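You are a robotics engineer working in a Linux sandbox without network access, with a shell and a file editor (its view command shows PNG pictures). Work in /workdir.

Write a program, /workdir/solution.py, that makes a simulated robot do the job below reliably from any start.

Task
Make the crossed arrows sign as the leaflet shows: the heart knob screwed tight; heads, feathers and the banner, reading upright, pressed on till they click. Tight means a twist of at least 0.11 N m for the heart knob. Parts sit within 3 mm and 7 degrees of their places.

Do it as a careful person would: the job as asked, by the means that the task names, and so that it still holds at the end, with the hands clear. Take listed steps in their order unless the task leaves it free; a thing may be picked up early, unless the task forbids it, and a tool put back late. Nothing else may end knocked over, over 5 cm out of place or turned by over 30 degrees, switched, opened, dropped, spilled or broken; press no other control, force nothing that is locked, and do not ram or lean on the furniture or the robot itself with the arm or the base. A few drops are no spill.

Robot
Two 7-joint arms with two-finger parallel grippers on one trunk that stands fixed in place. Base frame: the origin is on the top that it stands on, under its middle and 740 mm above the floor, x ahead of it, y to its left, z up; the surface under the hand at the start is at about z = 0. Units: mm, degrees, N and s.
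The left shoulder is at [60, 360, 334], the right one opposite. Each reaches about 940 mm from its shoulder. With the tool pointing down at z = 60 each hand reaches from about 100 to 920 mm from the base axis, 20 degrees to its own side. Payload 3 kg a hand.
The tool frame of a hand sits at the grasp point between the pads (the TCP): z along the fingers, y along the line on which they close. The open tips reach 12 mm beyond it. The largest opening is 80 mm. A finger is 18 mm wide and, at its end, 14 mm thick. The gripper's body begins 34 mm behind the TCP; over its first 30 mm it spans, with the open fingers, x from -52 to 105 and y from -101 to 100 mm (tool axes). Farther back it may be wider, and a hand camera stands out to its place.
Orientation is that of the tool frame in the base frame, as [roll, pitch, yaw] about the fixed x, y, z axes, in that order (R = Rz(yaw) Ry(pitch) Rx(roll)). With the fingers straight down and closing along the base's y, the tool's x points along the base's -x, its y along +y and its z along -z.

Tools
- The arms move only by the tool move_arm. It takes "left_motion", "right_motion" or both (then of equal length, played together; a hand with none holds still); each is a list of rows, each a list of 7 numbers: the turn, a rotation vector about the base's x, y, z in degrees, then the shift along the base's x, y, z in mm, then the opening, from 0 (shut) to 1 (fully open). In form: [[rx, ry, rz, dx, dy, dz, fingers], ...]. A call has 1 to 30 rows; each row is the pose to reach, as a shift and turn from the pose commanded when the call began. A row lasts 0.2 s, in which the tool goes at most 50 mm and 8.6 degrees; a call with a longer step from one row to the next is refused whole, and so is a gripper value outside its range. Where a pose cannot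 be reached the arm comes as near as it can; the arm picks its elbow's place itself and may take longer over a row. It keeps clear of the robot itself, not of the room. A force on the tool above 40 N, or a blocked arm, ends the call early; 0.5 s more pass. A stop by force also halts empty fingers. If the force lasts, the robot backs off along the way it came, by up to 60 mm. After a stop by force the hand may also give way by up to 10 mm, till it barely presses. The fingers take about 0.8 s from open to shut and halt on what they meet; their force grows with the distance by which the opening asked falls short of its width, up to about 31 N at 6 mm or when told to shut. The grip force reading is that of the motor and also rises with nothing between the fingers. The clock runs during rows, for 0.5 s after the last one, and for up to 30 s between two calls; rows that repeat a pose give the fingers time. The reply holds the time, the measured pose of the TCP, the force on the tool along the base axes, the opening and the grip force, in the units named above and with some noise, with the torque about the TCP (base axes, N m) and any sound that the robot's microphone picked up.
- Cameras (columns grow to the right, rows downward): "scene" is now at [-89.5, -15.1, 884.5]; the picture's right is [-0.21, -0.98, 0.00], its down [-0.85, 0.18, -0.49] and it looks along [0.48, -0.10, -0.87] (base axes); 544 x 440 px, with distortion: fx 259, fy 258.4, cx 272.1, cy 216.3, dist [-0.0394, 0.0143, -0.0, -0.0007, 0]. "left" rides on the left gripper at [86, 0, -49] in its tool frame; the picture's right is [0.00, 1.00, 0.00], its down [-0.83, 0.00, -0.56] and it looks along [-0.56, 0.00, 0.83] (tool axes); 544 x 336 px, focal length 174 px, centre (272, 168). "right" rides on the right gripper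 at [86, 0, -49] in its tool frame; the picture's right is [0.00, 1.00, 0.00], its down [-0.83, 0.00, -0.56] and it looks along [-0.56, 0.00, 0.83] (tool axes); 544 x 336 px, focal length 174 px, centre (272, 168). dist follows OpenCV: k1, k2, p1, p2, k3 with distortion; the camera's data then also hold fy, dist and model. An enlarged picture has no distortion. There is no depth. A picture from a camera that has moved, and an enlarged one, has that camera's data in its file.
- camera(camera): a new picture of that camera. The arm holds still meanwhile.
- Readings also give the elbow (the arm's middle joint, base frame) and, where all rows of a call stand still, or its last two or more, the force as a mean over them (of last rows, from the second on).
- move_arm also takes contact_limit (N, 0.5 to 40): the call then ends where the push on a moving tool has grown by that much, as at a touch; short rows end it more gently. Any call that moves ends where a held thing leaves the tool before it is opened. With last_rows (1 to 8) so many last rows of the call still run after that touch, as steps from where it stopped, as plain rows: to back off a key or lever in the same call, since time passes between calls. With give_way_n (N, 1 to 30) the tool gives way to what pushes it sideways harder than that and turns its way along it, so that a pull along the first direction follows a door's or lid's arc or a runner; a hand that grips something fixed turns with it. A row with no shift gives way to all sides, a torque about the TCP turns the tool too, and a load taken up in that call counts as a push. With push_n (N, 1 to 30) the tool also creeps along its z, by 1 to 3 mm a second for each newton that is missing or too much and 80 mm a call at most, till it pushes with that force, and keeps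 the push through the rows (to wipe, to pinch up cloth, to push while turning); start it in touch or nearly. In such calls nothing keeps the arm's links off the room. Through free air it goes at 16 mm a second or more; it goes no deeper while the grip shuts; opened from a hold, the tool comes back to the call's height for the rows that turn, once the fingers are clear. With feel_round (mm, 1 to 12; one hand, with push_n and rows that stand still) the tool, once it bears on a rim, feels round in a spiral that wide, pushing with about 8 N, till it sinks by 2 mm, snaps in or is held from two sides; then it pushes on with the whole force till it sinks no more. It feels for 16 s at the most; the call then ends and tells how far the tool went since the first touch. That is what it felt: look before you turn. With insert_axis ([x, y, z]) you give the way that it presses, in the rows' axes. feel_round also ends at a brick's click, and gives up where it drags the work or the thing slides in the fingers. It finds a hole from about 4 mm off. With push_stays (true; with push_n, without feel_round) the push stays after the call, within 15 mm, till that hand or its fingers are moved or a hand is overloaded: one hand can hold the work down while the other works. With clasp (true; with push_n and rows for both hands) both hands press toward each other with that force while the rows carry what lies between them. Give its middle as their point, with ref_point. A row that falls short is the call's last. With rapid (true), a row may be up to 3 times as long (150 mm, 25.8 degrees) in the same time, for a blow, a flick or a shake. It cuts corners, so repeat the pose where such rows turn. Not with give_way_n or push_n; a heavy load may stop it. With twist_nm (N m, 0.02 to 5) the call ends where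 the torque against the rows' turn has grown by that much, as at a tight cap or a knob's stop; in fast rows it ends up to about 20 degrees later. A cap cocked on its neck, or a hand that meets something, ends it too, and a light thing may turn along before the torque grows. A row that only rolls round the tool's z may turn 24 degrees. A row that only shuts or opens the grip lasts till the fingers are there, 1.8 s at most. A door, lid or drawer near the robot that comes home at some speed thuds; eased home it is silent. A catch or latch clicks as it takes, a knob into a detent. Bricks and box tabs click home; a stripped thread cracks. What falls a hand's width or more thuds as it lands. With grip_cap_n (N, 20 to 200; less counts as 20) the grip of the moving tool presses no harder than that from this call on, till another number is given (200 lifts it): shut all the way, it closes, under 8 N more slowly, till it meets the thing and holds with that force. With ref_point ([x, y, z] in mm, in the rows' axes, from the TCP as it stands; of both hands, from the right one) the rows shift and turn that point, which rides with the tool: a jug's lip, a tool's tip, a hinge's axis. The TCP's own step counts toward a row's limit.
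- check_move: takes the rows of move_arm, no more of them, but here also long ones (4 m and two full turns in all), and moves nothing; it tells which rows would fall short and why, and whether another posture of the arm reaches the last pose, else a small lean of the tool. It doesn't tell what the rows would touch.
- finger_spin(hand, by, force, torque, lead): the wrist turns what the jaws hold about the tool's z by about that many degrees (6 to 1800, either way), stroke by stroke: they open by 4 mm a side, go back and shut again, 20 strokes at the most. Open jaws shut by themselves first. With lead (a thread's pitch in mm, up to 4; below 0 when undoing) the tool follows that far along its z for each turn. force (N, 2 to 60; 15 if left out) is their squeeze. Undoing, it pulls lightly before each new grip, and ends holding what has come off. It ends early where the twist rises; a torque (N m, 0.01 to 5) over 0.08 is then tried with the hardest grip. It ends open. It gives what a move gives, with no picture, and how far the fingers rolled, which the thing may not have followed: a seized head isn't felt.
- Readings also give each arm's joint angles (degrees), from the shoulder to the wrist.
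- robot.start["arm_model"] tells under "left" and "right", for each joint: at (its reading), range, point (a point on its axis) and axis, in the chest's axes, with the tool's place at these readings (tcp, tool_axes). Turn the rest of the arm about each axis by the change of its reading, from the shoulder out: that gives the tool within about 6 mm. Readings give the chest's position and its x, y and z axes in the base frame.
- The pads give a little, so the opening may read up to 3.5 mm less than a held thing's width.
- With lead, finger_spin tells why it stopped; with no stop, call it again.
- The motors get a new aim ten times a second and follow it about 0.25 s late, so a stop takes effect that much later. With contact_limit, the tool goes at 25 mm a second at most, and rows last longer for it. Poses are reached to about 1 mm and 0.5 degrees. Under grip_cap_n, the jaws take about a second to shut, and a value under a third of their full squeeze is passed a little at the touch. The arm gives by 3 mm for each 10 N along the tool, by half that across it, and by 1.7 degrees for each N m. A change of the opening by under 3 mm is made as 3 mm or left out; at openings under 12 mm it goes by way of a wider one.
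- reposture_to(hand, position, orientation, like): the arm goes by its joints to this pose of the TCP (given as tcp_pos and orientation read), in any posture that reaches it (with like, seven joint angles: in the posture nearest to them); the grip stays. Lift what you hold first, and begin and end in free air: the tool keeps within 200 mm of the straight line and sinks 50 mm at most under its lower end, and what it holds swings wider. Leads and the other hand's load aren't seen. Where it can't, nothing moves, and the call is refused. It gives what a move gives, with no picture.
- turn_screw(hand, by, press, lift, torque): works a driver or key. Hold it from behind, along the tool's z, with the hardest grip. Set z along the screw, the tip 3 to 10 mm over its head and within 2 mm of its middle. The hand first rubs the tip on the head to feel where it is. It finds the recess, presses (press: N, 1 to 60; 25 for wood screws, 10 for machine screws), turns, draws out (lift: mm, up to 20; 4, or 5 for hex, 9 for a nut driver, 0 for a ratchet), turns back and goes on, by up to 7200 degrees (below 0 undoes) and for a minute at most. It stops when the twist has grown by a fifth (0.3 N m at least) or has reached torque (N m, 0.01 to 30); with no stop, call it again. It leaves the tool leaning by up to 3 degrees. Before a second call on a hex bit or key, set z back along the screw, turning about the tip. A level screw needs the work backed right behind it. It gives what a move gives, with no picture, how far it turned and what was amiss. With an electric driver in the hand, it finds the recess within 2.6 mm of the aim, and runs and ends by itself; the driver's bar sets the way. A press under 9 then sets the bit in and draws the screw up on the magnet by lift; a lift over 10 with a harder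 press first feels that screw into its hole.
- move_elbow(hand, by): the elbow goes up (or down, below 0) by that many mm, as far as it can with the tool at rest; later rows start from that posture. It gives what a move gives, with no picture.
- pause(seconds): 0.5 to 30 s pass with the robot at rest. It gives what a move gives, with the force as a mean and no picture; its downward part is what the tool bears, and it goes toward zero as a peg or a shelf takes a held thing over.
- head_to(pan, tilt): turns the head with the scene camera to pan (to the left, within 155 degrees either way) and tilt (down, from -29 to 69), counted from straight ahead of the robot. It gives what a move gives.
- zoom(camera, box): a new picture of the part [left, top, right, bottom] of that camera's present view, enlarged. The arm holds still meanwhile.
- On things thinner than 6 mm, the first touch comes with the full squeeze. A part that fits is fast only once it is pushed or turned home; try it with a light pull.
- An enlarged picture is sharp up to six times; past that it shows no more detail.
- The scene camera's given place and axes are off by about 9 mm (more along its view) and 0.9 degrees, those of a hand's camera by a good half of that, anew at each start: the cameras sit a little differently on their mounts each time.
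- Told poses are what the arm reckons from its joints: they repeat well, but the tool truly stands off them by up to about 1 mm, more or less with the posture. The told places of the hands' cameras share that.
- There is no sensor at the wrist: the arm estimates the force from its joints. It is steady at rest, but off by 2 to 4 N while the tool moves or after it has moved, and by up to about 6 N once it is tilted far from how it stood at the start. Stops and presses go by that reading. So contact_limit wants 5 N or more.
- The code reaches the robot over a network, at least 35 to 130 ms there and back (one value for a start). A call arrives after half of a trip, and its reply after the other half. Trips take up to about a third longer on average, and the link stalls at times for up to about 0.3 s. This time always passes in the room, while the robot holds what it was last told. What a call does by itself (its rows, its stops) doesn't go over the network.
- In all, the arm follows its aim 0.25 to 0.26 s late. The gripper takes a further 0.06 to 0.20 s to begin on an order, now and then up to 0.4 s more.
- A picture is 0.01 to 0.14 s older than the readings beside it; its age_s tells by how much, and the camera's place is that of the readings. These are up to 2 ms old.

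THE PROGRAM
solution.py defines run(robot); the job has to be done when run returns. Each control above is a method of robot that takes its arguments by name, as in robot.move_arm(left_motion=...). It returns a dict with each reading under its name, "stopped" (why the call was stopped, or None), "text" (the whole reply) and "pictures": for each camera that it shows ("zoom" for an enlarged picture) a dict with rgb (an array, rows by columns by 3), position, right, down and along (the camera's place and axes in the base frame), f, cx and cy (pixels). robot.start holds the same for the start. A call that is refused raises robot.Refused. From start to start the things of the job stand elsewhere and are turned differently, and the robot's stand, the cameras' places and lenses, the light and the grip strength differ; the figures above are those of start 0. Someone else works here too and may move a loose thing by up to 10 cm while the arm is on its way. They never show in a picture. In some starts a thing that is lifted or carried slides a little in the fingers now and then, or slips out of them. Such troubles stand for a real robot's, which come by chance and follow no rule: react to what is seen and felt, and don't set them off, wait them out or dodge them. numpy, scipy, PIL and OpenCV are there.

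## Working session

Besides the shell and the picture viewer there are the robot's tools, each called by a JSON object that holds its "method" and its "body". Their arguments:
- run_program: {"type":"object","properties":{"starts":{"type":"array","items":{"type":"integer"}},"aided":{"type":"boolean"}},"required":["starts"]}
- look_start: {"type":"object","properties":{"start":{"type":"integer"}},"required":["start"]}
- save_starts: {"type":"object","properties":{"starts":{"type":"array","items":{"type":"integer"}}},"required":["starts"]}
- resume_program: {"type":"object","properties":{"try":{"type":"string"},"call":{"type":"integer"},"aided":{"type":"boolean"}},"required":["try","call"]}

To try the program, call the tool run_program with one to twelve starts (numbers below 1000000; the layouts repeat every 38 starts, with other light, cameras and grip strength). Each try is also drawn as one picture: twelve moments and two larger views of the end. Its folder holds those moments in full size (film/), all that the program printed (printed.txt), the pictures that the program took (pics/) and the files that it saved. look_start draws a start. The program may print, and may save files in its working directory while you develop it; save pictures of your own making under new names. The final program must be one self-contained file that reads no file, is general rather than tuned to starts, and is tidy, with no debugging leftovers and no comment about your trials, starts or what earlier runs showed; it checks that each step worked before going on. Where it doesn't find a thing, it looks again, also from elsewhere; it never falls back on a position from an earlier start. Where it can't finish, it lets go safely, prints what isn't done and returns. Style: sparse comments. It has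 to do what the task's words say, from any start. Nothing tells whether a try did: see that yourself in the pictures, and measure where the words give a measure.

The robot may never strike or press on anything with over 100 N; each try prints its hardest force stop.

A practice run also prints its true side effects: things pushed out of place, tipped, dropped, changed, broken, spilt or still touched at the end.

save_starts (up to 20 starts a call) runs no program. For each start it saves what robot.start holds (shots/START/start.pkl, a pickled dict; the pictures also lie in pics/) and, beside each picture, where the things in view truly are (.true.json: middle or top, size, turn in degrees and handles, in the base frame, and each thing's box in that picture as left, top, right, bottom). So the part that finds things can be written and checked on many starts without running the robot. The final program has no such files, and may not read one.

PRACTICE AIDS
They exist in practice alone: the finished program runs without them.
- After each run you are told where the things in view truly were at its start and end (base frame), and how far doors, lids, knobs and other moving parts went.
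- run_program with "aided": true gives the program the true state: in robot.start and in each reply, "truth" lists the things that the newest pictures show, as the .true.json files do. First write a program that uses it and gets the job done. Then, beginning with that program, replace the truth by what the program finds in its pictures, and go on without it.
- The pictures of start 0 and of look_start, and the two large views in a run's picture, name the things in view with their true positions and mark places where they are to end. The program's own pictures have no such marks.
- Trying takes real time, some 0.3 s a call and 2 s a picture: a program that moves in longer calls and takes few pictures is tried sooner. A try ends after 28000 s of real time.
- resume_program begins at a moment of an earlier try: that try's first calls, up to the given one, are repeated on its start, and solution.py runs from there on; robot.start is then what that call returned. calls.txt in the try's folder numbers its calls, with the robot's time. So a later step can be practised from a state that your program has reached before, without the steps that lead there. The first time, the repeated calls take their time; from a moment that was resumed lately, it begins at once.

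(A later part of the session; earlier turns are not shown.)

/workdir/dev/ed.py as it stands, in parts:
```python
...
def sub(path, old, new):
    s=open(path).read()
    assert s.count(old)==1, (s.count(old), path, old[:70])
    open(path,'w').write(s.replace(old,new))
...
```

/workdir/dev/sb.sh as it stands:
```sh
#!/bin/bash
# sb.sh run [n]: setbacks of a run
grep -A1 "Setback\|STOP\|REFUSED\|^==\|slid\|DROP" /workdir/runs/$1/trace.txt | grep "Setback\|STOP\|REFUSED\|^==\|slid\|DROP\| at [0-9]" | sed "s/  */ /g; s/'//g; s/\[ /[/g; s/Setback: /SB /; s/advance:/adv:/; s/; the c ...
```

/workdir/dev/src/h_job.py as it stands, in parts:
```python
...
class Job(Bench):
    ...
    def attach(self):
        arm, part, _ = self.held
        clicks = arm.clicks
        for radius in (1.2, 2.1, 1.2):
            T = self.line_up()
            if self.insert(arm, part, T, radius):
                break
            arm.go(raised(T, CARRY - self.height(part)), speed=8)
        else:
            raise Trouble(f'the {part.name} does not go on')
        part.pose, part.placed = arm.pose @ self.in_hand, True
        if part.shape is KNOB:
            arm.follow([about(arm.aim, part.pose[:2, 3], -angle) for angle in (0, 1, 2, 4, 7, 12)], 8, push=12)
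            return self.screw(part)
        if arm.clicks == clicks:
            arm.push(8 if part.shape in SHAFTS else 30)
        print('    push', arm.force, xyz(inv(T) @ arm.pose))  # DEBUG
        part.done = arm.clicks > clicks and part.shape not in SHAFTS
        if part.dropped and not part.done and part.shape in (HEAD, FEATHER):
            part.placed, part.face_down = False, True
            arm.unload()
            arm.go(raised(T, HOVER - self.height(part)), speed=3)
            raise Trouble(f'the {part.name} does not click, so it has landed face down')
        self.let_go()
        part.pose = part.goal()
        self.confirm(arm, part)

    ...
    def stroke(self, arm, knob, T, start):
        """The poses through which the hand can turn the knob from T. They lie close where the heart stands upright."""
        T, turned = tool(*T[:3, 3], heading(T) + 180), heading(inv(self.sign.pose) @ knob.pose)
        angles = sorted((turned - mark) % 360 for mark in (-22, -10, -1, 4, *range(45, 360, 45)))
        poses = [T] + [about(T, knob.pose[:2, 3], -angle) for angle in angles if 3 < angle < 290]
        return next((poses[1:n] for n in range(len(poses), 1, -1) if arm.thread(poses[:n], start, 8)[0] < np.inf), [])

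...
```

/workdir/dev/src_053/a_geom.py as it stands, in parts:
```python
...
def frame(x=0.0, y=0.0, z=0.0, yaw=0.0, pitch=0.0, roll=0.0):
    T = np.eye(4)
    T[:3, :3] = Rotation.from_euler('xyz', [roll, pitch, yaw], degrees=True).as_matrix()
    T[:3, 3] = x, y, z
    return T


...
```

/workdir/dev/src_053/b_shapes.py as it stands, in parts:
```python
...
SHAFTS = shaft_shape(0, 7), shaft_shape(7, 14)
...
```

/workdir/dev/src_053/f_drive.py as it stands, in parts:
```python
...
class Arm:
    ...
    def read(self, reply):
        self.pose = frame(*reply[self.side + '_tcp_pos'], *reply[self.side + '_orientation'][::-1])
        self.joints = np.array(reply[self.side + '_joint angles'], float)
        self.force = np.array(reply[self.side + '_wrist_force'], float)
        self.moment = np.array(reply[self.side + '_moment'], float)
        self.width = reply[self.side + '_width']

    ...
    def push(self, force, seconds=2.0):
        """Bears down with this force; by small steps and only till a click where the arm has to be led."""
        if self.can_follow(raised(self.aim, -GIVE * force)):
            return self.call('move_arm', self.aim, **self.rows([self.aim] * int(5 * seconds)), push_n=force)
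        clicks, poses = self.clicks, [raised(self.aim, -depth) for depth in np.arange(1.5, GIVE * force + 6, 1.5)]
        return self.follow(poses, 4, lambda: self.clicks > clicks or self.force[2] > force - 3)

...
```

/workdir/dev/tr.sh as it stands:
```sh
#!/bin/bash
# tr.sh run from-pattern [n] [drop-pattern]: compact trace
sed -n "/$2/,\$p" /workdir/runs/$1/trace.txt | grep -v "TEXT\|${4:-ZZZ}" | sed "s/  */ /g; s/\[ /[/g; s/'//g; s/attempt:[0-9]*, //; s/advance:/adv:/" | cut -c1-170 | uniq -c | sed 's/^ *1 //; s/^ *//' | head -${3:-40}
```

{"method": "run_program", "body": {"starts": [1113,1130,1120,1102,1103,1105,1107,1110,1116,1124,1133,1137]}}

```text
start 1113: the program ran to its end; ended at 950 s after 767 calls; force stops 0; side effects: none; picture: runs/053_start1113/film.png
truly, at the start (base frame, mm): round sign middle [339.0, -441.0, 21.0], turned -87.0 degrees; white arrow shaft middle [438.0, -181.0, 12.0], turned -95.0 degrees; brown arrow shaft middle [281.0, -634.0, 12.0], turned 24.0 degrees; white arrow head middle [420.0, -745.0, 5.0], turned 146.0 degrees; white arrow feather middle [100.0, -176.0, 5.0], turned -175.0 degrees; brown arrow head middle [278.0, -123.0, 5.0], turned -45.0 degrees; brown arrow feather middle [521.0, -767.0, 5.0], turned -167.0 degrees; word banner middle [475.0, -646.0, 5.0], turned 64.0 degrees; leaflet middle [607.0, -287.0, 133.0], turned -87.0 degrees; red short wedge block middle [422.0, 33.0, 9.0], turned -3.0 degrees; pink long wedge block middle [428.0, 106.0, 9.0], turned 4.0 degrees; pink slim slant block middle [283.0, 31.0, 9.0], turned 4.0 degrees; white square block middle [428.0, 177.0, 9.0], turned -176.0 degrees; red square block middle [283.0, 104.0, 9.0], turned -178.0 degrees
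truly, at the end (base frame, mm): round sign middle [342.0, -447.0, 21.0], turned -87.0 degrees; white arrow shaft middle [343.0, -447.0, 30.0], turned -42.0 degrees; brown arrow shaft middle [343.0, -447.0, 29.0], turned 48.0 degrees; white arrow head middle [413.0, -512.0, 37.0], turned -42.0 degrees; white arrow feather middle [280.0, -390.0, 37.0], turned -42.0 degrees; brown arrow head middle [407.0, -376.0, 37.0], turned 48.0 degrees; brown arrow feather middle [286.0, -510.0, 37.0], turned 48.0 degrees; heart knob middle [341.0, -447.0, 45.0], turned -84.0 degrees; word banner middle [251.0, -451.0, 23.0], turned -87.0 degrees; quilt frame middle [358.0, 355.0, 18.0], turned -90.0 degrees; pink long wedge block middle [428.0, 531.0, 9.0], turned 177.0 degrees; leaflet middle [632.0, 355.0, 133.0], turned -90.0 degrees; pink slim slant block middle [428.0, 606.0, 9.0], turned 177.0 degrees; red short wedge block middle [276.0, 604.0, 9.0], turned -178.0 degrees
truly, parts that move: light switch rocker turns from -7 (shut) to 7 (open) degrees: 7 at the start, 7 to 7 on the way, 7 at the end
The sign is finished. setbacks 1 calls 767 cpu 126

start 1130: the program ran to its end; ended at 835 s after 721 calls; force stops 1, the hardest at 40 N; side effects: none; picture: runs/053_start1130/film.png
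truly, at the start (base frame, mm): round sign middle [330.0, -417.0, 21.0], turned -8.0 degrees; white arrow shaft middle [248.0, -234.0, 12.0], turned 3.0 degrees; brown arrow shaft middle [390.0, -609.0, 12.0], turned 2.0 degrees; white arrow head middle [381.0, -809.0, 5.0], turned -21.0 degrees; white arrow feather middle [412.0, -187.0, 5.0], turned -13.0 degrees; brown arrow head middle [254.0, -69.0, 5.0], turned -124.0 degrees; brown arrow feather middle [199.0, -641.0, 5.0], turned 28.0 degrees; heart knob middle [103.0, -657.0, 13.0], turned -10.0 degrees; word banner middle [401.0, -687.0, 5.0], turned -25.0 degrees; red short wedge block middle [422.0, 33.0, 9.0], turned -3.0 degrees; pink long wedge block middle [428.0, 106.0, 9.0], turned 4.0 degrees; white square block middle [428.0, 177.0, 9.0], turned -176.0 degrees; pink slim slant block middle [283.0, 31.0, 9.0], turned 4.0 degrees; leaflet middle [614.0, -414.0, 133.0], turned -90.0 degrees; red square block middle [283.0, 104.0, 9.0], turned -178.0 degrees
truly, at the end (base frame, mm): round sign middle [328.0, -418.0, 21.0], turned -8.0 degrees; white arrow shaft middle [327.0, -418.0, 29.0], turned 37.0 degrees; brown arrow shaft middle [327.0, -417.0, 29.0], turned 127.0 degrees; white arrow head middle [404.0, -360.0, 37.0], turned 37.0 degrees; white arrow feather middle [259.0, -468.0, 37.0], turned 36.0 degrees; brown arrow head middle [270.0, -341.0, 37.0], turned 127.0 degrees; brown arrow feather middle [378.0, -486.0, 37.0], turned 127.0 degrees; heart knob middle [327.0, -419.0, 45.0], turned -5.0 degrees; word banner middle [314.0, -509.0, 23.0], turned -9.0 degrees; quilt frame middle [358.0, 355.0, 18.0], turned -90.0 degrees; pink long wedge block middle [428.0, 531.0, 9.0],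 turned 177.0 degrees; leaflet middle [632.0, 355.0, 133.0], turned -90.0 degrees; pink slim slant block middle [428.0, 606.0, 9.0], turned 177.0 degrees; red short wedge block middle [276.0, 604.0, 9.0], turned -178.0 degrees
truly, parts that move: light switch rocker turns from -7 (shut) to 7 (open) degrees: 7 at the start, 7 to 7 on the way, 7 at the end
The sign is finished. setbacks 0 calls 721 cpu 112

start 1120: the program ran to its end; ended at 786 s after 646 calls; force stops 0; side effects: none; picture: runs/053_start1120/film.png
truly, at the start (base frame, mm): round sign middle [263.0, -32.0, 21.0], turned 78.0 degrees; white arrow shaft middle [496.0, 30.0, 12.0], turned -91.0 degrees; brown arrow shaft middle [461.0, -248.0, 12.0], turned -102.0 degrees; white arrow head middle [164.0, -231.0, 5.0], turned -157.0 degrees; white arrow feather middle [257.0, 204.0, 5.0], turned -178.0 degrees; brown arrow head middle [427.0, 276.0, 5.0], turned 90.0 degrees; brown arrow feather middle [265.0, -312.0, 5.0], turned -140.0 degrees; heart knob middle [306.0, -398.0, 13.0], turned 175.0 degrees; word banner middle [348.0, -247.0, 5.0], turned -98.0 degrees; leaflet middle [632.0, -15.0, 133.0], turned -90.0 degrees; light switch rocker middle [734.0, -450.0, 453.0], turned to 7.0 degrees (shut -7.0, open 7.0)
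truly, at the end (base frame, mm): round sign middle [265.0, -30.0, 21.0], turned 77.0 degrees; white arrow shaft middle [265.0, -30.0, 29.0], turned 122.0 degrees; brown arrow shaft middle [265.0, -30.0, 29.0], turned -148.0 degrees; white arrow head middle [215.0, 51.0, 37.0], turned 121.0 degrees; white arrow feather middle [310.0, -102.0, 37.0], turned 122.0 degrees; brown arrow head middle [183.0, -80.0, 37.0], turned -148.0 degrees; brown arrow feather middle [337.0, 15.0, 37.0], turned -148.0 degrees; heart knob middle [266.0, -30.0, 45.0], turned 76.0 degrees; word banner middle [354.0, -51.0, 23.0], turned 77.0 degrees; red short wedge block middle [421.0, 433.0, 9.0], turned -3.0 degrees; pink long wedge block middle [428.0, 506.0, 9.0], turned 4.0 degrees; pink slim slant block middle [283.0, 431.0, 9.0], turned 4.0 degrees; red square block middle [283.0, 504.0, 9.0], turned -178.0 degrees; white square block middle [428.0, 577.0, 9.0], turned -176.0 degrees; teal wide slant block middle [283.0, 577.0, 9.0], turned -176.0 degrees
truly, parts that move: light switch rocker turns from -7 (shut) to 7 (open) degrees: 7 at the start, 7 to 7 on the way, 7 at the end
The sign is finished. setbacks 0 calls 646 cpu 106

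start 1102: the program ran to its end; ended at 781 s after 658 calls; force stops 0; side effects: none; picture: runs/053_start1102/film.png
truly, at the start (base frame, mm): round sign middle [332.0, -38.0, 21.0], turned -87.0 degrees; white arrow shaft middle [290.0, 140.0, 12.0], turned -166.0 degrees; brown arrow shaft middle [332.0, -218.0, 12.0], turned 2.0 degrees; white arrow head middle [196.0, -312.0, 5.0], turned -54.0 degrees; white arrow feather middle [543.0, 300.0, 5.0], turned -99.0 degrees; brown arrow head middle [256.0, 288.0, 5.0], turned 144.0 degrees; brown arrow feather middle [325.0, -429.0, 5.0], turned 17.0 degrees; heart knob middle [628.0, -404.0, 13.0], turned -134.0 degrees; word banner middle [343.0, -339.0, 5.0], turned 26.0 degrees; leaflet middle [628.0, -63.0, 133.0], turned -90.0 degrees; light switch rocker middle [734.0, -500.0, 453.0], turned to 7.0 degrees (shut -7.0, open 7.0); red short wedge block middle [422.0, 383.0, 9.0], turned -3.0 degrees
truly, at the end (base frame, mm): round sign middle [327.0, -43.0, 21.0], turned -89.0 degrees; white arrow shaft middle [327.0, -43.0, 29.0], turned -44.0 degrees; brown arrow shaft middle [327.0, -43.0, 29.0], turned 46.0 degrees; white arrow head middle [395.0, -110.0, 37.0], turned -44.0 degrees; white arrow feather middle [266.0, 16.0, 37.0], turned -44.0 degrees; brown arrow head middle [393.0, 26.0, 37.0], turned 46.0 degrees; brown arrow feather middle [268.0, -104.0, 37.0], turned 47.0 degrees; heart knob middle [325.0, -43.0, 45.0], turned -85.0 degrees; word banner middle [235.0, -44.0, 23.0], turned -90.0 degrees; pink long wedge block middle [428.0, 456.0, 9.0], turned 4.0 degrees; red short wedge block middle [422.0, 383.0, 9.0], turned -3.0 degrees; white square block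 middle [428.0, 527.0, 9.0], turned -176.0 degrees; red square block middle [283.0, 454.0, 9.0], turned -178.0 degrees; pink slim slant block middle [283.0, 381.0, 9.0], turned 4.0 degrees; teal wide slant block middle [283.0, 527.0, 9.0], turned -176.0 degrees
truly, parts that move: light switch rocker turns from -7 (shut) to 7 (open) degrees: 7 at the start, 7 to 7 on the way, 7 at the end
The sign is finished. setbacks 2 calls 658 cpu 101

start 1103: the program ran to its end; ended at 738 s after 634 calls; force stops 0; side effects: none; picture: runs/053_start1103/film.png
truly, at the start (base frame, mm): round sign middle [364.0, -92.0, 21.0], turned -91.0 degrees; white arrow shaft middle [314.0, 225.0, 12.0], turned 107.0 degrees; brown arrow shaft middle [265.0, -264.0, 12.0], turned 1.0 degrees; white arrow head middle [253.0, -376.0, 5.0], turned 75.0 degrees; white arrow feather middle [184.0, 158.0, 5.0], turned -104.0 degrees; brown arrow head middle [451.0, 175.0, 5.0], turned -13.0 degrees; brown arrow feather middle [426.0, -342.0, 5.0], turned -162.0 degrees; heart knob middle [341.0, -316.0, 13.0], turned -1.0 degrees; word banner middle [418.0, -442.0, 5.0], turned -161.0 degrees; leaflet middle [614.0, -24.0, 133.0], turned -94.0 degrees; light switch rocker middle [734.0, -500.0, 453.0], turned to 7.0 degrees (shut -7.0, open 7.0)
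truly, at the end (base frame, mm): round sign middle [356.0, -93.0, 21.0], turned -96.0 degrees; white arrow shaft middle [355.0, -93.0, 30.0], turned -52.0 degrees; brown arrow shaft middle [355.0, -93.0, 29.0], turned 39.0 degrees; white arrow head middle [415.0, -168.0, 37.0], turned -51.0 degrees; white arrow feather middle [302.0, -26.0, 37.0], turned -51.0 degrees; brown arrow head middle [430.0, -33.0, 37.0], turned 39.0 degrees; brown arrow feather middle [289.0, -146.0, 37.0], turned 39.0 degrees; heart knob middle [354.0, -93.0, 45.0], turned -88.0 degrees; word banner middle [264.0, -83.0, 23.0], turned -96.0 degrees; pink long wedge block middle [428.0, 456.0, 9.0], turned 4.0 degrees; red short wedge block middle [421.0, 383.0, 9.0], turned -3.0 degrees; white square block middle [428.0, 527.0, 9.0], turned -176.0 degrees; red square block middle [283.0, 454.0, 9.0], turned -178.0 degrees; pink slim slant block middle [283.0, 381.0, 9.0], turned 4.0 degrees; teal wide slant block middle [283.0, 527.0, 9.0], turned -176.0 degrees
truly, parts that move: light switch rocker turns from -7 (shut) to 7 (open) degrees: 7 at the start, 7 to 7 on the way, 7 at the end
The sign is finished. setbacks 0 calls 634 cpu 96

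start 1105: the program ran to its end; ended at 973 s after 754 calls; force stops 0; side effects: none; picture: runs/053_start1105/film.png
truly, at the start (base frame, mm): round sign middle [381.0, -510.0, 21.0], turned -85.0 degrees; white arrow shaft middle [358.0, -322.0, 12.0], turned -15.0 degrees; white arrow feather middle [310.0, -202.0, 5.0], turned 146.0 degrees; brown arrow head middle [154.0, -264.0, 5.0], turned -112.0 degrees; brown arrow feather middle [189.0, -806.0, 5.0], turned -54.0 degrees; heart knob middle [378.0, -777.0, 13.0], turned 139.0 degrees; word banner middle [250.0, -712.0, 5.0], turned -179.0 degrees; leaflet middle [632.0, 255.0, 133.0], turned -90.0 degrees; pink long wedge block middle [428.0, 6.0, 9.0], turned 4.0 degrees; red short wedge block middle [422.0, -67.0, 9.0], turned -3.0 degrees; white square block middle [428.0, 77.0, 9.0], turned -176.0 degrees; leaflet middle [632.0, -515.0, 133.0], turned -90.0 degrees; red square block middle [283.0, 4.0, 9.0], turned -178.0 degrees; pink slim slant block middle [283.0, -69.0, 9.0], turned 4.0 degrees; teal wide slant block middle [283.0, 77.0, 9.0], turned -176.0 degrees
truly, at the end (base frame, mm): round sign middle [380.0, -511.0, 21.0], turned -85.0 degrees; white arrow shaft middle [380.0, -511.0, 29.0], turned -40.0 degrees; brown arrow shaft middle [380.0, -511.0, 29.0], turned 50.0 degrees; white arrow head middle [454.0, -572.0, 37.0], turned -40.0 degrees; white arrow feather middle [315.0, -457.0, 37.0], turned -40.0 degrees; brown arrow head middle [442.0, -437.0, 37.0], turned 50.0 degrees; brown arrow feather middle [326.0, -576.0, 37.0], turned 50.0 degrees; heart knob middle [378.0, -511.0, 45.0], turned -82.0 degrees; word banner middle [288.0, -519.0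, 23.0], turned -85.0 degrees; pink long wedge block middle [428.0, 431.0, 9.0], turned 177.0 degrees; pink slim slant block middle [428.0, 506.0, 9.0], turned 177.0 degrees; red short wedge block middle [276.0, 504.0, 9.0], turned -178.0 degrees; teal wide slant block middle [428.0, 579.0, 9.0], turned 2.0 degrees; quilt frame middle [358.0, 255.0, 18.0], turned -90.0 degrees; leaflet middle [632.0, 255.0, 133.0], turned -90.0 degrees
The sign is finished. setbacks 1 calls 754 cpu 123

start 1107: the program ran to its end; ended at 742 s after 622 calls; force stops 0; side effects: none; picture: runs/053_start1107/film.png
truly, at the start (base frame, mm): round sign middle [368.0, 0.0, 21.0], turned 3.0 degrees; white arrow shaft middle [371.0, 170.0, 12.0], turned 10.0 degrees; brown arrow shaft middle [292.0, -179.0, 12.0], turned -180.0 degrees; white arrow head middle [307.0, -268.0, 5.0], turned 148.0 degrees; white arrow feather middle [330.0, 318.0, 5.0], turned 61.0 degrees; brown arrow head middle [187.0, 212.0, 5.0], turned 133.0 degrees; brown arrow feather middle [407.0, -280.0, 5.0], turned -154.0 degrees; heart knob middle [234.0, -401.0, 13.0], turned 19.0 degrees; word banner middle [535.0, -397.0, 5.0], turned 6.0 degrees; leaflet middle [627.0, 50.0, 133.0], turned -91.0 degrees; light switch rocker middle [734.0, -450.0, 453.0], turned to 7.0 degrees (shut -7.0, open 7.0)
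truly, at the end (base frame, mm): round sign middle [369.0, 0.0, 21.0], turned 2.0 degrees; white arrow shaft middle [368.0, 0.0, 29.0], turned 47.0 degrees; brown arrow shaft middle [368.0, 0.0, 29.0], turned 136.0 degrees; white arrow head middle [434.0, 69.0, 37.0], turned 47.0 degrees; white arrow feather middle [310.0, -62.0, 37.0], turned 46.0 degrees; brown arrow head middle [299.0, 66.0, 37.0], turned 137.0 degrees; brown arrow feather middle [430.0, -58.0, 37.0], turned 136.0 degrees; heart knob middle [369.0, -1.0, 45.0], turned 4.0 degrees; word banner middle [371.0, -92.0, 23.0], turned 2.0 degrees; red short wedge block middle [421.0, 433.0, 9.0], turned -3.0 degrees; pink long wedge block middle [428.0, 506.0, 9.0], turned 4.0 degrees; pink slim slant block middle [283.0, 431.0, 9.0], turned 4.0 degrees; red square block middle [283.0, 504.0, 9.0], turned -178.0 degrees; white square block middle [428.0, 577.0, 9.0], turned -176.0 degrees; teal wide slant block middle [283.0, 577.0, 9.0], turned -176.0 degrees
truly, parts that move: light switch rocker turns from -7 (shut) to 7 (open) degrees: 7 at the start, 7 to 7 on the way, 7 at the end
The sign is finished. setbacks 0 calls 622 cpu 92

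start 1110: the program ran to its end; ended at 738 s after 628 calls; force stops 0; side effects: none; picture: runs/053_start1110/film.png
truly, at the start (base frame, mm): round sign middle [366.0, -307.0, 21.0], turned -170.0 degrees; white arrow shaft middle [342.0, -116.0, 12.0], turned 7.0 degrees; brown arrow shaft middle [414.0, -511.0, 12.0], turned -15.0 degrees; white arrow head middle [271.0, -692.0, 5.0], turned 179.0 degrees; white arrow feather middle [456.0, -30.0, 5.0], turned -35.0 degrees; brown arrow head middle [168.0, -57.0, 5.0], turned 145.0 degrees; brown arrow feather middle [481.0, -624.0, 5.0], turned 103.0 degrees; heart knob middle [367.0, -692.0, 13.0], turned -146.0 degrees; word banner middle [179.0, -593.0, 5.0], turned 137.0 degrees; leaflet middle [632.0, -312.0, 133.0], turned -90.0 degrees; red short wedge block middle [421.0, 133.0, 9.0], turned -3.0 degrees; pink long wedge block middle [428.0, 206.0, 9.0], turned 4.0 degrees; white square block middle [428.0, 277.0, 9.0], turned -176.0 degrees
truly, at the end (base frame, mm): round sign middle [367.0, -308.0, 21.0], turned -170.0 degrees; white arrow shaft middle [366.0, -309.0, 29.0], turned -125.0 degrees; brown arrow shaft middle [367.0, -309.0, 29.0], turned -35.0 degrees; white arrow head middle [312.0, -387.0, 37.0], turned -125.0 degrees; white arrow feather middle [415.0, -239.0, 37.0], turned -126.0 degrees; brown arrow head middle [445.0, -364.0, 37.0], turned -35.0 degrees; brown arrow feather middle [297.0, -260.0, 37.0], turned -35.0 degrees; heart knob middle [366.0, -307.0, 45.0], turned -169.0 degrees; word banner middle [351.0, -218.0, 23.0], turned -170.0 degrees; quilt frame middle [358.0, 455.0, 18.0], turned -90.0 degrees; leaflet middle [632.0, 455.0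, 133.0], turned -90.0 degrees; white square block middle [428.0, 277.0, 9.0], turned -176.0 degrees; pink long wedge block middle [428.0, 631.0, 9.0], turned 177.0 degrees; teal wide slant block middle [283.0, 277.0, 9.0], turned -176.0 degrees
truly, parts that move: light switch rocker turns from -7 (shut) to 7 (open) degrees: 7 at the start, 7 to 7 on the way, 7 at the end
The sign is finished. setbacks 0 calls 628 cpu 92

start 1116: the program ran to its end; ended at 730 s after 625 calls; force stops 0; side effects: none; picture: runs/053_start1116/film.png
truly, at the start (base frame, mm): round sign middle [391.0, -8.0, 21.0], turned -93.0 degrees; white arrow shaft middle [534.0, 311.0, 12.0], turned -161.0 degrees; brown arrow shaft middle [119.0, -129.0, 12.0], turned 35.0 degrees; white arrow head middle [535.0, -296.0, 5.0], turned 11.0 degrees; white arrow feather middle [172.0, 178.0, 5.0], turned -93.0 degrees; brown arrow head middle [246.0, 191.0, 5.0], turned 105.0 degrees; brown arrow feather middle [418.0, -201.0, 5.0], turned -117.0 degrees; heart knob middle [275.0, -392.0, 13.0], turned 65.0 degrees; word banner middle [232.0, -257.0, 5.0], turned 33.0 degrees; leaflet middle [632.0, -15.0, 133.0], turned -90.0 degrees; light switch rocker middle [734.0, -450.0, 453.0], turned to 7.0 degrees (shut -7.0, open 7.0); red short wedge block middle [421.0, 433.0, 9.0], turned -3.0 degrees
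truly, at the end (base frame, mm): round sign middle [396.0, -6.0, 21.0], turned -94.0 degrees; white arrow shaft middle [397.0, -6.0, 29.0], turned -50.0 degrees; brown arrow shaft middle [396.0, -7.0, 29.0], turned 40.0 degrees; white arrow head middle [458.0, -79.0, 37.0], turned -50.0 degrees; white arrow feather middle [342.0, 59.0, 37.0], turned -50.0 degrees; brown arrow head middle [469.0, 55.0, 37.0], turned 40.0 degrees; brown arrow feather middle [332.0, -62.0, 37.0], turned 40.0 degrees; heart knob middle [395.0, -6.0, 45.0], turned -95.0 degrees; word banner middle [305.0, 1.0, 23.0], turned -95.0 degrees; red short wedge block middle [421.0, 433.0, 9.0], turned -3.0 degrees; pink long wedge block middle [428.0, 506.0, 9.0], turned 4.0 degrees; pink slim slant block middle [283.0, 431.0, 9.0], turned 4.0 degrees; red square block middle [283.0, 504.0, 9.0], turned -178.0 degrees; white square block middle [428.0, 577.0, 9.0], turned -176.0 degrees; teal wide slant block middle [283.0, 577.0, 9.0], turned -176.0 degrees
truly, parts that move: light switch rocker turns from -7 (shut) to 7 (open) degrees: 7 at the start, 7 to 7 on the way, 7 at the end
The sign is finished. setbacks 1 calls 625 cpu 95

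start 1124: the program ran to its end; ended at 1078 s after 754 calls; force stops 0; side effects: none; picture: runs/053_start1124/film.png
truly, at the start (base frame, mm): round sign middle [385.0, 15.0, 21.0], turned 89.0 degrees; white arrow shaft middle [412.0, 180.0, 12.0], turned 8.0 degrees; brown arrow shaft middle [276.0, -191.0, 12.0], turned 166.0 degrees; white arrow head middle [180.0, -33.0, 5.0], turned 150.0 degrees; white arrow feather middle [455.0, 309.0, 5.0], turned 145.0 degrees; brown arrow head middle [347.0, 275.0, 5.0], turned 25.0 degrees; brown arrow feather middle [460.0, -303.0, 5.0], turned 146.0 degrees; heart knob middle [263.0, -351.0, 13.0], turned -93.0 degrees; word banner middle [370.0, -382.0, 5.0], turned -179.0 degrees; leaflet middle [627.0, -8.0, 133.0], turned -89.0 degrees; light switch rocker middle [734.0, -450.0, 453.0], turned to 7.0 degrees (shut -7.0, open 7.0); red short wedge block middle [422.0, 433.0, 9.0], turned -3.0 degrees
truly, at the end (base frame, mm): round sign middle [385.0, 16.0, 21.0], turned 89.0 degrees; white arrow shaft middle [385.0, 16.0, 29.0], turned 134.0 degrees; brown arrow shaft middle [385.0, 16.0, 29.0], turned -136.0 degrees; white arrow head middle [319.0, 85.0, 37.0], turned 134.0 degrees; white arrow feather middle [444.0, -46.0, 37.0], turned 133.0 degrees; brown arrow head middle [316.0, -50.0, 37.0], turned -137.0 degrees; brown arrow feather middle [447.0, 75.0, 37.0], turned -136.0 degrees; heart knob middle [386.0, 16.0, 45.0], turned 90.0 degrees; word banner middle [477.0, 14.0, 23.0], turned 89.0 degrees; red short wedge block middle [422.0, 433.0, 9.0], turned -3.0 degrees; pink long wedge block middle [428.0, 506.0, 9.0], turned 4.0 degrees; pink slim slant block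 middle [283.0, 431.0, 9.0], turned 4.0 degrees; red square block middle [283.0, 504.0, 9.0], turned -178.0 degrees; white square block middle [428.0, 577.0, 9.0], turned -176.0 degrees; teal wide slant block middle [283.0, 577.0, 9.0], turned -176.0 degrees
truly, parts that move: light switch rocker turns from -7 (shut) to 7 (open) degrees: 7 at the start, 7 to 7 on the way, 7 at the end
The sign is finished. setbacks 4 calls 754 cpu 181

start 1133: the program ran to its end; ended at 735 s after 605 calls; force stops 3, the hardest at 59 N; side effects: none; picture: runs/053_start1133/film.png
truly, at the start (base frame, mm): round sign middle [322.0, -35.0, 21.0], turned -87.0 degrees; white arrow shaft middle [323.0, 146.0, 12.0], turned 4.0 degrees; brown arrow shaft middle [415.0, -217.0, 12.0], turned 7.0 degrees; white arrow head middle [170.0, -268.0, 5.0], turned -162.0 degrees; white arrow feather middle [317.0, 254.0, 5.0], turned 14.0 degrees; brown arrow head middle [203.0, 276.0, 5.0], turned 122.0 degrees; brown arrow feather middle [399.0, -295.0, 5.0], turned -111.0 degrees; heart knob middle [312.0, -332.0, 13.0], turned -107.0 degrees; word banner middle [555.0, -376.0, 5.0], turned -75.0 degrees; leaflet middle [612.0, 32.0, 133.0], turned -90.0 degrees
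truly, at the end (base frame, mm): round sign middle [323.0, -39.0, 21.0], turned -88.0 degrees; white arrow shaft middle [323.0, -39.0, 29.0], turned -42.0 degrees; brown arrow shaft middle [323.0, -39.0, 29.0], turned 47.0 degrees; white arrow head middle [393.0, -103.0, 37.0], turned -42.0 degrees; white arrow feather middle [260.0, 18.0, 37.0], turned -42.0 degrees; brown arrow head middle [388.0, 31.0, 37.0], turned 47.0 degrees; brown arrow feather middle [265.0, -102.0, 37.0], turned 47.0 degrees; heart knob middle [321.0, -39.0, 45.0], turned -89.0 degrees; word banner middle [231.0, -43.0, 23.0], turned -88.0 degrees; red short wedge block middle [421.0, 433.0, 9.0], turned -3.0 degrees; pink long wedge block middle [428.0, 506.0, 9.0], turned 4.0 degrees; pink slim slant block middle [283.0, 431.0, 9.0], turned 4.0 degrees; red square block middle [283.0, 504.0, 9.0], turned -178.0 degrees; white square block middle [428.0, 577.0, 9.0], turned -176.0 degrees; teal wide slant block middle [283.0, 577.0, 9.0], turned -176.0 degrees
truly, parts that move: light switch rocker turns from -7 (shut) to 7 (open) degrees: 7 at the start, 7 to 7 on the way, 7 at the end
The sign is finished. setbacks 0 calls 605 cpu 102

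start 1137: the program ran to its end; ended at 916 s after 733 calls; force stops 0; side effects: none; picture: runs/053_start1137/film.png
truly, at the start (base frame, mm): round sign middle [321.0, -247.0, 21.0], turned -88.0 degrees; white arrow shaft middle [323.0, -42.0, 12.0], turned -4.0 degrees; brown arrow shaft middle [317.0, -494.0, 12.0], turned 102.0 degrees; white arrow feather middle [124.0, -208.0, 5.0], turned 109.0 degrees; brown arrow head middle [444.0, 70.0, 5.0], turned 87.0 degrees; brown arrow feather middle [426.0, -553.0, 5.0], turned -173.0 degrees; heart knob middle [403.0, -667.0, 13.0], turned 100.0 degrees; leaflet middle [560.0, -285.0, 133.0], turned -90.0 degrees; light switch rocker middle [684.0, -700.0, 453.0], turned to 7.0 degrees (shut -7.0, open 7.0); red short wedge block middle [371.0, 183.0, 9.0], turned -3.0 degrees; pink long wedge block middle [378.0, 256.0, 9.0], turned 4.0 degrees
truly, at the end (base frame, mm): round sign middle [327.0, -246.0, 21.0], turned -88.0 degrees; white arrow shaft middle [327.0, -246.0, 29.0], turned -43.0 degrees; brown arrow shaft middle [327.0, -246.0, 29.0], turned 47.0 degrees; white arrow head middle [397.0, -311.0, 37.0], turned -42.0 degrees; white arrow feather middle [264.0, -189.0, 37.0], turned -43.0 degrees; brown arrow head middle [392.0, -176.0, 37.0], turned 47.0 degrees; brown arrow feather middle [270.0, -309.0, 37.0], turned 47.0 degrees; heart knob middle [325.0, -247.0, 45.0], turned -84.0 degrees; word banner middle [235.0, -250.0, 23.0], turned -87.0 degrees; leaflet middle [582.0, 505.0, 133.0], turned -90.0 degrees; quilt frame middle [308.0, 505.0, 18.0], turned -90.0 degrees; white square block middle [378.0, 327.0, 9.0], turned -176.0 degrees; teal wide slant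 block middle [233.0, 327.0, 9.0], turned -176.0 degrees; pink long wedge block middle [378.0, 256.0, 9.0], turned 4.0 degrees
truly, parts that move: light switch rocker turns from -7 (shut) to 7 (open) degrees: 7 at the start, 7 to 7 on the way, 7 at the end
The sign is finished. setbacks 0 calls 733 cpu 113
```

```bash
cd /workdir/dev; cat chk.py | head -20; python3 chk.py 053; ./tr.sh 053_start1103 "== heart" 70 "held\|      knob\|fit sign\|saw" | sed '/== white head/,$d' | tail -32
```

```text
# chk.py: knob's turn against the sign, from the end poses in the film's truth is not saved; prints twists
import sys,re,glob
for d in sorted(glob.glob('/workdir/runs/%s*'%sys.argv[1])):
    t=open(d+'/trace.txt').read()
    print(d[-9:],[re.sub(r' +',' ',l.split(']')[0])[7:] for l in t.splitlines() if l.strip().startswith('twist')][-1:],re.findall(r'on stud \[[^\]]*\]',t)[-1:])
start1102 ['[40. 37. 43.'] ['on stud [ 0.2  0.2 30.5 -0.1  0.   4.5]']
start1103 ['[23. 23. 23. 26. 39.'] ['on stud [-0.1  0.4 31.6 -0.  -0.   8.5]']
start1105 ['[43. 45. 41.'] ['on stud [ 0.5 -0.5 30.9 -0.2 -0.1  2.2]']
start1107 ['[48. 38. 54.'] ['on stud [-0.1  0.3 31.  -0.1 -0.1  2.5]']
start1110 ['[55. 56. 48.'] ['on stud [-0.3 -0.1 30.4  0.2 -0.1  1.4]']
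start1113 ['[53. 27. 36.'] ['on stud [-0.6  0.6 30.6 -0.   0.2  2.6]']
start1116 ['[49. 59. 52.'] ['on stud [ 0.2 -0.  30.8 -0.   0.1 -0.6]']
start1120 ['[66. 46. 55.'] ['on stud [ 0.1  0.9 31.2 -0.1  0.1 -0.7]']
start1124 ['[42. 51. 57.'] ['on stud [-0.1  0.2 30.7 -0.1  0.2  1.6]']
start1130 ['[38. 37. 52.'] ['on stud [-0.  -0.1 31.6 -0.1  0.   3.4]']
start1133 ['[17. 37. 38.'] ['on stud [ 0.4  0.4 30.7 -0.1  0.1 -1. ]']
start1137 ['[46. 51. 45.'] ['on stud [-0.3  0.2 31.1 -0.1  0.1  3.5]']
== heart knob call 118
fit heart knob [0.3 -0.2 -0.3 -0. -0. -0.1] 1.0
grip heart knob left 7 42.5 [-0.2 0.2 -1.2 0.1 -0.2 0.1] [0.4 0.4 4.1] [56. 57. 15. 79. -17. 47. -60.]
off [0.2 0.4 17.1 0. -0. -0.9]
off [-0.2 0.1 -0.1 0.1 0.2 -0.2]
short 1.21 [0.8 0.3 2.1] [0. -0.1 -0.7 0.2 -0.2 0.2] 128.5
track [-0.3 -0.2 17.1] along 0.0
turn 5 [-15. -19. -11. -22. -6. -17.] [2.2 3.3 7.5] [29. 30. 25. 126. -26. 29. -196.]
track [-1.5 1. -45. ] along -0.0
turn 6 [-21. -10. -8. -19. -21. -11. -14.] [-1.8 2. 9.8] [22. 32. 31. 125. -33. 30. -192.]
track [-0.4 1.1 44.9] along -0.1
turn 9 [-19. 2. -3. -11. -16. -16. -20. -14. -17. -14.] [-0.9 1.8 8.5] [22. 32. 31. 126. -33. 30. -192.]
track [-0.5 1.1 135.3] along 0.1
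turn 9 [-18. -22. -26. -7. -10. -9. -20. -12. -12. -15.] [2.1 1. 7.8] [23. 32. 31. 126. -33. 30. -191.]
track [-0.3 1.6 -135.1] along -0.1
turn 9 [-6. -9. -11. -12. -13. -23. -22. -19. -8. -20.] [-1.2 3. 9.5] [22. 32. 31. 125. -34. 30. -192.]
track [-1.1 1.2 -44.7] along 0.2
turn 6 [-16. -9. -9. -16. -13. -14. -22.] [0. 2. 8.8] [21. 33. 32. 125. -34. 30. -192.]
track [-0.4 1.2 44.8] along -0.0
turn 9 [-13. -11. -4. -9. -6. -10. 2. -12. -7. -10.] [-0.8 -0.1 8.2] [19. 33. 34. 126. -36. 31. -189.]
track [-0.4 1.3 135.3] along 0.0
turn 9 [2. -7. -9. -15. -16. -7. 0. -5. 1. -16.] [-0.9 2.2 6.9] [23. 32. 31. 126. -33. 30. -192.]
track [-0.9 1.6 -134.9] along -0.0
turn 9 [0. -5. 1. -16. -8. -8. -3. -4. -9. 24.] [-0.8 -2.3 6.4] [27. 31. 27. 126. -28. 29. -146.]
twist [23. 23. 23. 26. 39.] [0.2 -2.2 8. ] 41.7
track [4.8 5.2 0.1] along 5.5
on stud [-0.1 0.4 31.6 -0. -0. 8.5] 1.0
```

```bash
cd /workdir/dev; for s in 1113 1102 1105 1116 1124 1133 1130; do echo "#### $s"; ./sb.sh 053_start$s 30 | grep -v "^==" | grep . ; done
```

```text
#### 1113
SB the heart knob does not lie as was thought. at 198 [adv:2149, take:1702]
REFUSED 551 repo [92. -147. 105.] [102. 16. -14. 142. 13. 13. -8.] 
REFUSED 553 repo [92. -147. 105.] [93. 15. -6. 142. 5. 13. -2.] 
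REFUSED 554 repo [92. -147. 105.] [111. 17. -21. 142. 21. 14. -14.] 
REFUSED 555 repo [92. -147. 105.] [73. 16. 12. 142. -13. 13. 11.] 
REFUSED 570 repo [116. -80. 81.] [80. 13. 2. 154. -0. 4. -3.] 
#### 1102
SB the knob is not yet down. at 215 [adv:2155, attach:1869, screw:2034]
SB the white head does not lie as was thought. at 396 [adv:2149, take:1702]
#### 1105
SB the white head has slid too far in the fingers. at 406 [adv:2155, attach:1860, line_up:1824, weigh_up:1758]
#### 1116
STOP 440 repo stopped (right hand): the held thing left the tool
SB the right arm was stopped (stopped (right hand): the held thing left the tool). at 440 [adv:2155, attach:1860, line_up:1809, carry:1040, swing_level:1075, swing:1005]
#### 1124
REFUSED 106 repo [290. -366. 116.] [35. 88. 85. 64. -86. 87. -129.] 
REFUSED 108 repo [290. -366. 116.] [35. 93. 93. 64. -94. 91. -129.] 
SB the left arm found no way. at 108 [adv:2142, travel:1024]
REFUSED 109 repo [290. -366. 116.] [35. 88. 85. 64. -86. 87. 51.] 
REFUSED 110 repo [290. -366. 116.] [34. 93. 93. 64. -94. 91. 51.] 
SB the left arm found no way. at 110 [adv:2142, travel:1024]
STOP 174 repo stopped (left hand): the held thing left the tool
SB the left arm was stopped (stopped (left hand): the held thing left the tool). at 174 [adv:2155, attach:1860, line_up:1809, carry:1040, swing_level:1072, swing_level:1075, swing:1005]
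SB something is in the way beside the heart knob. at 198 [adv:2149, take:1707]
#### 1133
STOP 405 move_arm stopped in row 10 (left hand): the force on the tool passed its limit at 53 N ; the commanded pose is now the me
STOP 460 move_arm stopped in row 7 (right hand): the force on the tool passed its limit at 59 N ; the commanded pose is now the me
STOP 587 move_arm stopped in row 9 (right hand): the force on the tool passed its limit at 50 N ; the commanded pose is now the me
#### 1130
STOP 493 move_arm stopped in row 1 (right hand): the force on the tool passed its limit at 40 N ; the commanded pose is now the me
```

```bash
cd /workdir/dev; ./tr.sh 053_start1102 "== heart" 70 "held\|      knob\|fit sign\|saw" | sed '/== white head/,$d' | head -40; grep -n "29" src/g_look.py | head; python3 cl.py 053_start1133 402 407 | cut -c1-200;  python3 cl.py 053_start1133 457 461 | cut -c1-200
```

```text
== heart knob call 123
mount right [2.4 -1.4 1. 0.1 0. -0.1] 0.36
fit heart knob [-0.6 0.2 -0.4 -0.1 -0. -0.1] 0.97
grip heart knob right 14 42.6 [-0.1 0.4 0.3 -0. -0.1 -0.1] [-1. 0.4 1.4] [-5. 35. 0. 120. 0. 25. -6.]
off [-0.5 0.5 18.5 -0.3 -0. -0.2]
off [0.2 0.2 0.3 0.1 0.2 -0.2]
short 0.05 [-1.4 -3.3 1. ] [0.5 -0.2 0.4 -0.4 -0.1 0.2] 151.1
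track [-0.7 0.7 17.4] along 0.2
turn 7 [16. -14. -14. -11. -15. -3. -19. -9.] [-3.2 -4. 9.1] [88. 17. -32. 151. 30. 17. 116.]
track [1.1 -0.1 -135.1] along -0.0
turn 9 [0. 16. -14. -14. -11. -15. -3. -19. -9. 21.] [-2.7 -2. 7.6] [59. 14. -8. 152. 9. 14. -140.]
twist [33. 30. 28.] [-3.8 -2.8 10.5] 42.6
track [-0.1 -0. -139.5] along 0.0
on stud [0.3 -0.2 36.3 -0.1 0. -139. ] 0.97
Setback: the knob is not yet down.
at 215 [adv:2155, attach:1869, screw:2034]
on stud [0.2 -0. 36.7 -0. 0.1 -138.7] 0.98
twist [14. 4. 6.] [0.8 4.3 13.5] 42.6
track [1. 0.8 -143.1] along -0.0
turn 9 [16. -14. -14. -11. -15. -3. -19. -9. 21. -4.] [-0.5 3.1 9.5] [54. 21. 2. 139. -2. 20. 52.]
twist [10. -8. 5.] [-0.1 0.8 9.8] 42.6
track [1. 0.7 -147.5] along 0.0
turn 9 [-6. -9. -7. -18. -7. -11. -9. 7. -10. -19.] [1.4 0.8 8.2] [25. 24. 26. 138. -28. 23. -192.]
track [0.5 -0. -45.1] along -0.1
turn 6 [-6. 0. -10. -14. -23. -18. -19.] [-3.5 2.5 9.4] [23. 24. 28. 138. -31. 23. -190.]
track [-0.1 -0.1 45.2] along 0.0
turn 9 [-16. -4. -10. 5. -13. -8. -15. -14. -20. -15.] [-1.6 0.4 9. ] [22. 24. 30. 139. -31. 23. -189.]
track [0.5 -0.1 135.1] along 0.1
turn 9 [-10. -11. -17. -4. -20. -12. -14. -11. -22. -3.] [0.6 -1.4 8.3] [23. 24. 29. 139. -30. 23. -190.]
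track [1.1 0.1 -135. ] along -0.2
turn 9 [-13. -6. -32. -10. -13. -22. -7. -2. -9. -9.] [-1.8 2.8 9.6] [23. 24. 28. 138. -30. 24. -190.]
track [-0.1 -0.2 -44.8] along -0.0
turn 6 [-12. -5. -16. -24. -20. -6. -14.] [-3.1 0.4 9.3] [21. 25. 30. 138. -32. 23. -189.]
track [0.6 -0.1 45. ] along 0.0
turn 9 [-12. -22. -20. -8. -9. -16. -7. 3. -5. -19.] [-1.8 2.6 9.3] [23. 24. 29. 138. -30. 23. -189.]
track [0.4 -0.2 135.1] along 0.2
turn 9 [-9. -16. -7. 3. -5. -19. -9. -11. -8. 27.] [0.7 0.3 8.5] [38. 22. 15. 139. -16. 21. -60.]
twist [40. 37. 43.] [-1.7 2.5 11.5] 42.3
track [-0.6 1.4 3. ] along 1.5
on stud [0.2 0.2 30.5 -0.1 0. 4.5] 0.95
103:    knob = Thing('heart knob', KNOB, RED, sign, frame(z=38, yaw=29), grips=[(0, 0, 45, 12), (0, 0, 135, 12)],
303:            for arm, T in self.vantages((x, y), 290)[:int(over_table)]:
402 check_move  every row is in reach
403 move l t524 7 {'contact_limit': 8} | 377.7 -86.6 47.3 | -180 0 138 | q 53 29 1 126 -1 24 13 | F 3 -1 1 w43.6  
404 check_move  every row is in reach
405 move l t527 10 {'push_n': 30} | 378.7 -87.9 36.6 | -180 0 138 | q 54 31 1 126 -1 23 13 | F 1 1 1 w43.6 stopped in row 10 (left hand): the force on the to snap
406 move l t528 2  | 378.8 -87.9 36.5 | -180 0 138 | q 54 31 1 126 -1 23 13 | F 2 -0 -1 w53.6  
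407 check_move  every row is in reach
457 check_move  every row is in reach
458 move r t582 16 {'contact_limit': 8} | 373.5 17.4 48.2 | -180 0 -133 | q 53 23 -2 138 2 19 2 | F 0 -2 1 w43.6  
459 check_move  every row is in reach
460 move r t584 10 {'push_n': 30} | 374.5 18.3 42.1 | 180 0 -133 | q 52 24 -2 138 2 18 2 | F -1 -2 0 w43.6 stopped in row 7 (right hand): the force on the to snap
461 move r t586 2  | 374.5 18.3 42.0 | 180 0 -133 | q 52 24 -2 138 2 18 2 | F -0 -0 -2 w53.6  
```

```bash
cd /workdir; sed -n 96,112p dev/src/g_look.py; python3 - <<'P'
exec(open('dev/ed.py').read())
sub(G,"frame(z=38, yaw=29)","frame(z=38, yaw=26.5)")
sub(H,"for mark in (-22, -10, -1, 4, *range(45, 360, 45)))","for mark in (-20, -10, -4, 2, *range(45, 360, 45)))")
sub(H,"""        if arm.clicks == clicks:
            arm.push(8 if part.shape in SHAFTS else 30)
""","""        for force in (8,) if part.shape in SHAFTS else (18, 30):
            if arm.clicks == clicks:
                arm.push(force)
""")
P
grep -n "def in_place" -A12 dev/src/g_look.py; dev/final.sh; dev/mk.sh dev/x8.py; python3 -c "
print({s:s%38 for s in (1104,1106,1108,1109,1111,1112,1114,1115,1117,1118,1119,1171)})"
```

```text
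    """The sign, and its parts in the leaflet's order."""
    sign = Thing('sign', SIGN, PINK)
    arrows = [('white', WHITE, SHAFTS[0], 45), ('brown', BROWN, SHAFTS[1], 135)]
    shafts = [Thing(f'{name} shaft', shape, colour, sign, frame(z=18, yaw=yaw), -25,
                    grips=[(x, 0, 0, 0) for x in (-20, 20, -55, 55)],
                    spare=[(-77, 0, 0, 0), (85, 0, 0, 0), (-77, 0, 90, 13.5), (84.5, 0, 90, 13.5)])
              for name, colour, shape, yaw in arrows]
    knob = Thing('heart knob', KNOB, RED, sign, frame(z=38, yaw=29), grips=[(0, 0, 45, 12), (0, 0, 135, 12)],
                 spare=[(0, 0, 0, 12), (0, 3, 90, 12), (0, 13, 90, 12),
                        (-6, -6, 45, 12), (6, -6, 135, 12), (3, 3, 45, 12), (-3, 3, 135, 12)])
    heads = [Thing(f'{name} head', HEAD, colour, shaft, frame(95.5, 0, 14), -11, grips=[(-20, 0, 0, 0)],
                   spare=[*[(0, y, 90, 0) for y in (0, -6, 6)], (-30, 0, 0, 0), (-12, 0, 0, 0),
                          *[(x, 0, yaw, 0) for x in (-13, -22) for yaw in (27, -27)]])
             for (name, colour, _, _), shaft in zip(arrows, shafts)]
    feathers = [Thing(f'{name} feather', FEATHER, colour, shaft, frame(-85, 0, 14), 8, grips=[(8, 0, 0, 0)],
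                      spare=[(0, 0, 90, 0), (-10, 0, 0, 0), (-26, 0, 0, 0), (22, 0, 0, 0)])
                for (name, colour, _, _), shaft in zip(arrows, shafts)]
86:    def in_place(self, pose):
87-        """Whether it would stand on its pegs or its stud in this pose, home or not."""
88-        off = inv(self.goal()) @ pose
89-        if self.shape is KNOB:
90-            return norm(off[:2, 3]) < 6 and -10 < off[2, 3] < 2 and lean(off) < 10
91-        aligned = lean(off) < 6 and abs(heading(off)) < 4 and not self.fallen
92-        return aligned and norm(off[:2, 3]) < 2.8 and -4 < off[2, 3] < 6
93-
94-
95-def kit():
96-    """The sign, and its parts in the leaflet's order."""
97-    sign = Thing('sign', SIGN, PINK)
98-    arrows = [('white', WHITE, SHAFTS[0], 45), ('brown', BROWN, SHAFTS[1], 135)]
undefined set()
unused set()
unread attrs set()
2221 lines; 0 over 120; 0 over 130; False 7 prints
{1104: 2, 1106: 4, 1108: 6, 1109: 7, 1111: 9, 1112: 10, 1114: 12, 1115: 13, 1117: 15, 1118: 16, 1119: 17, 1171: 31}
```

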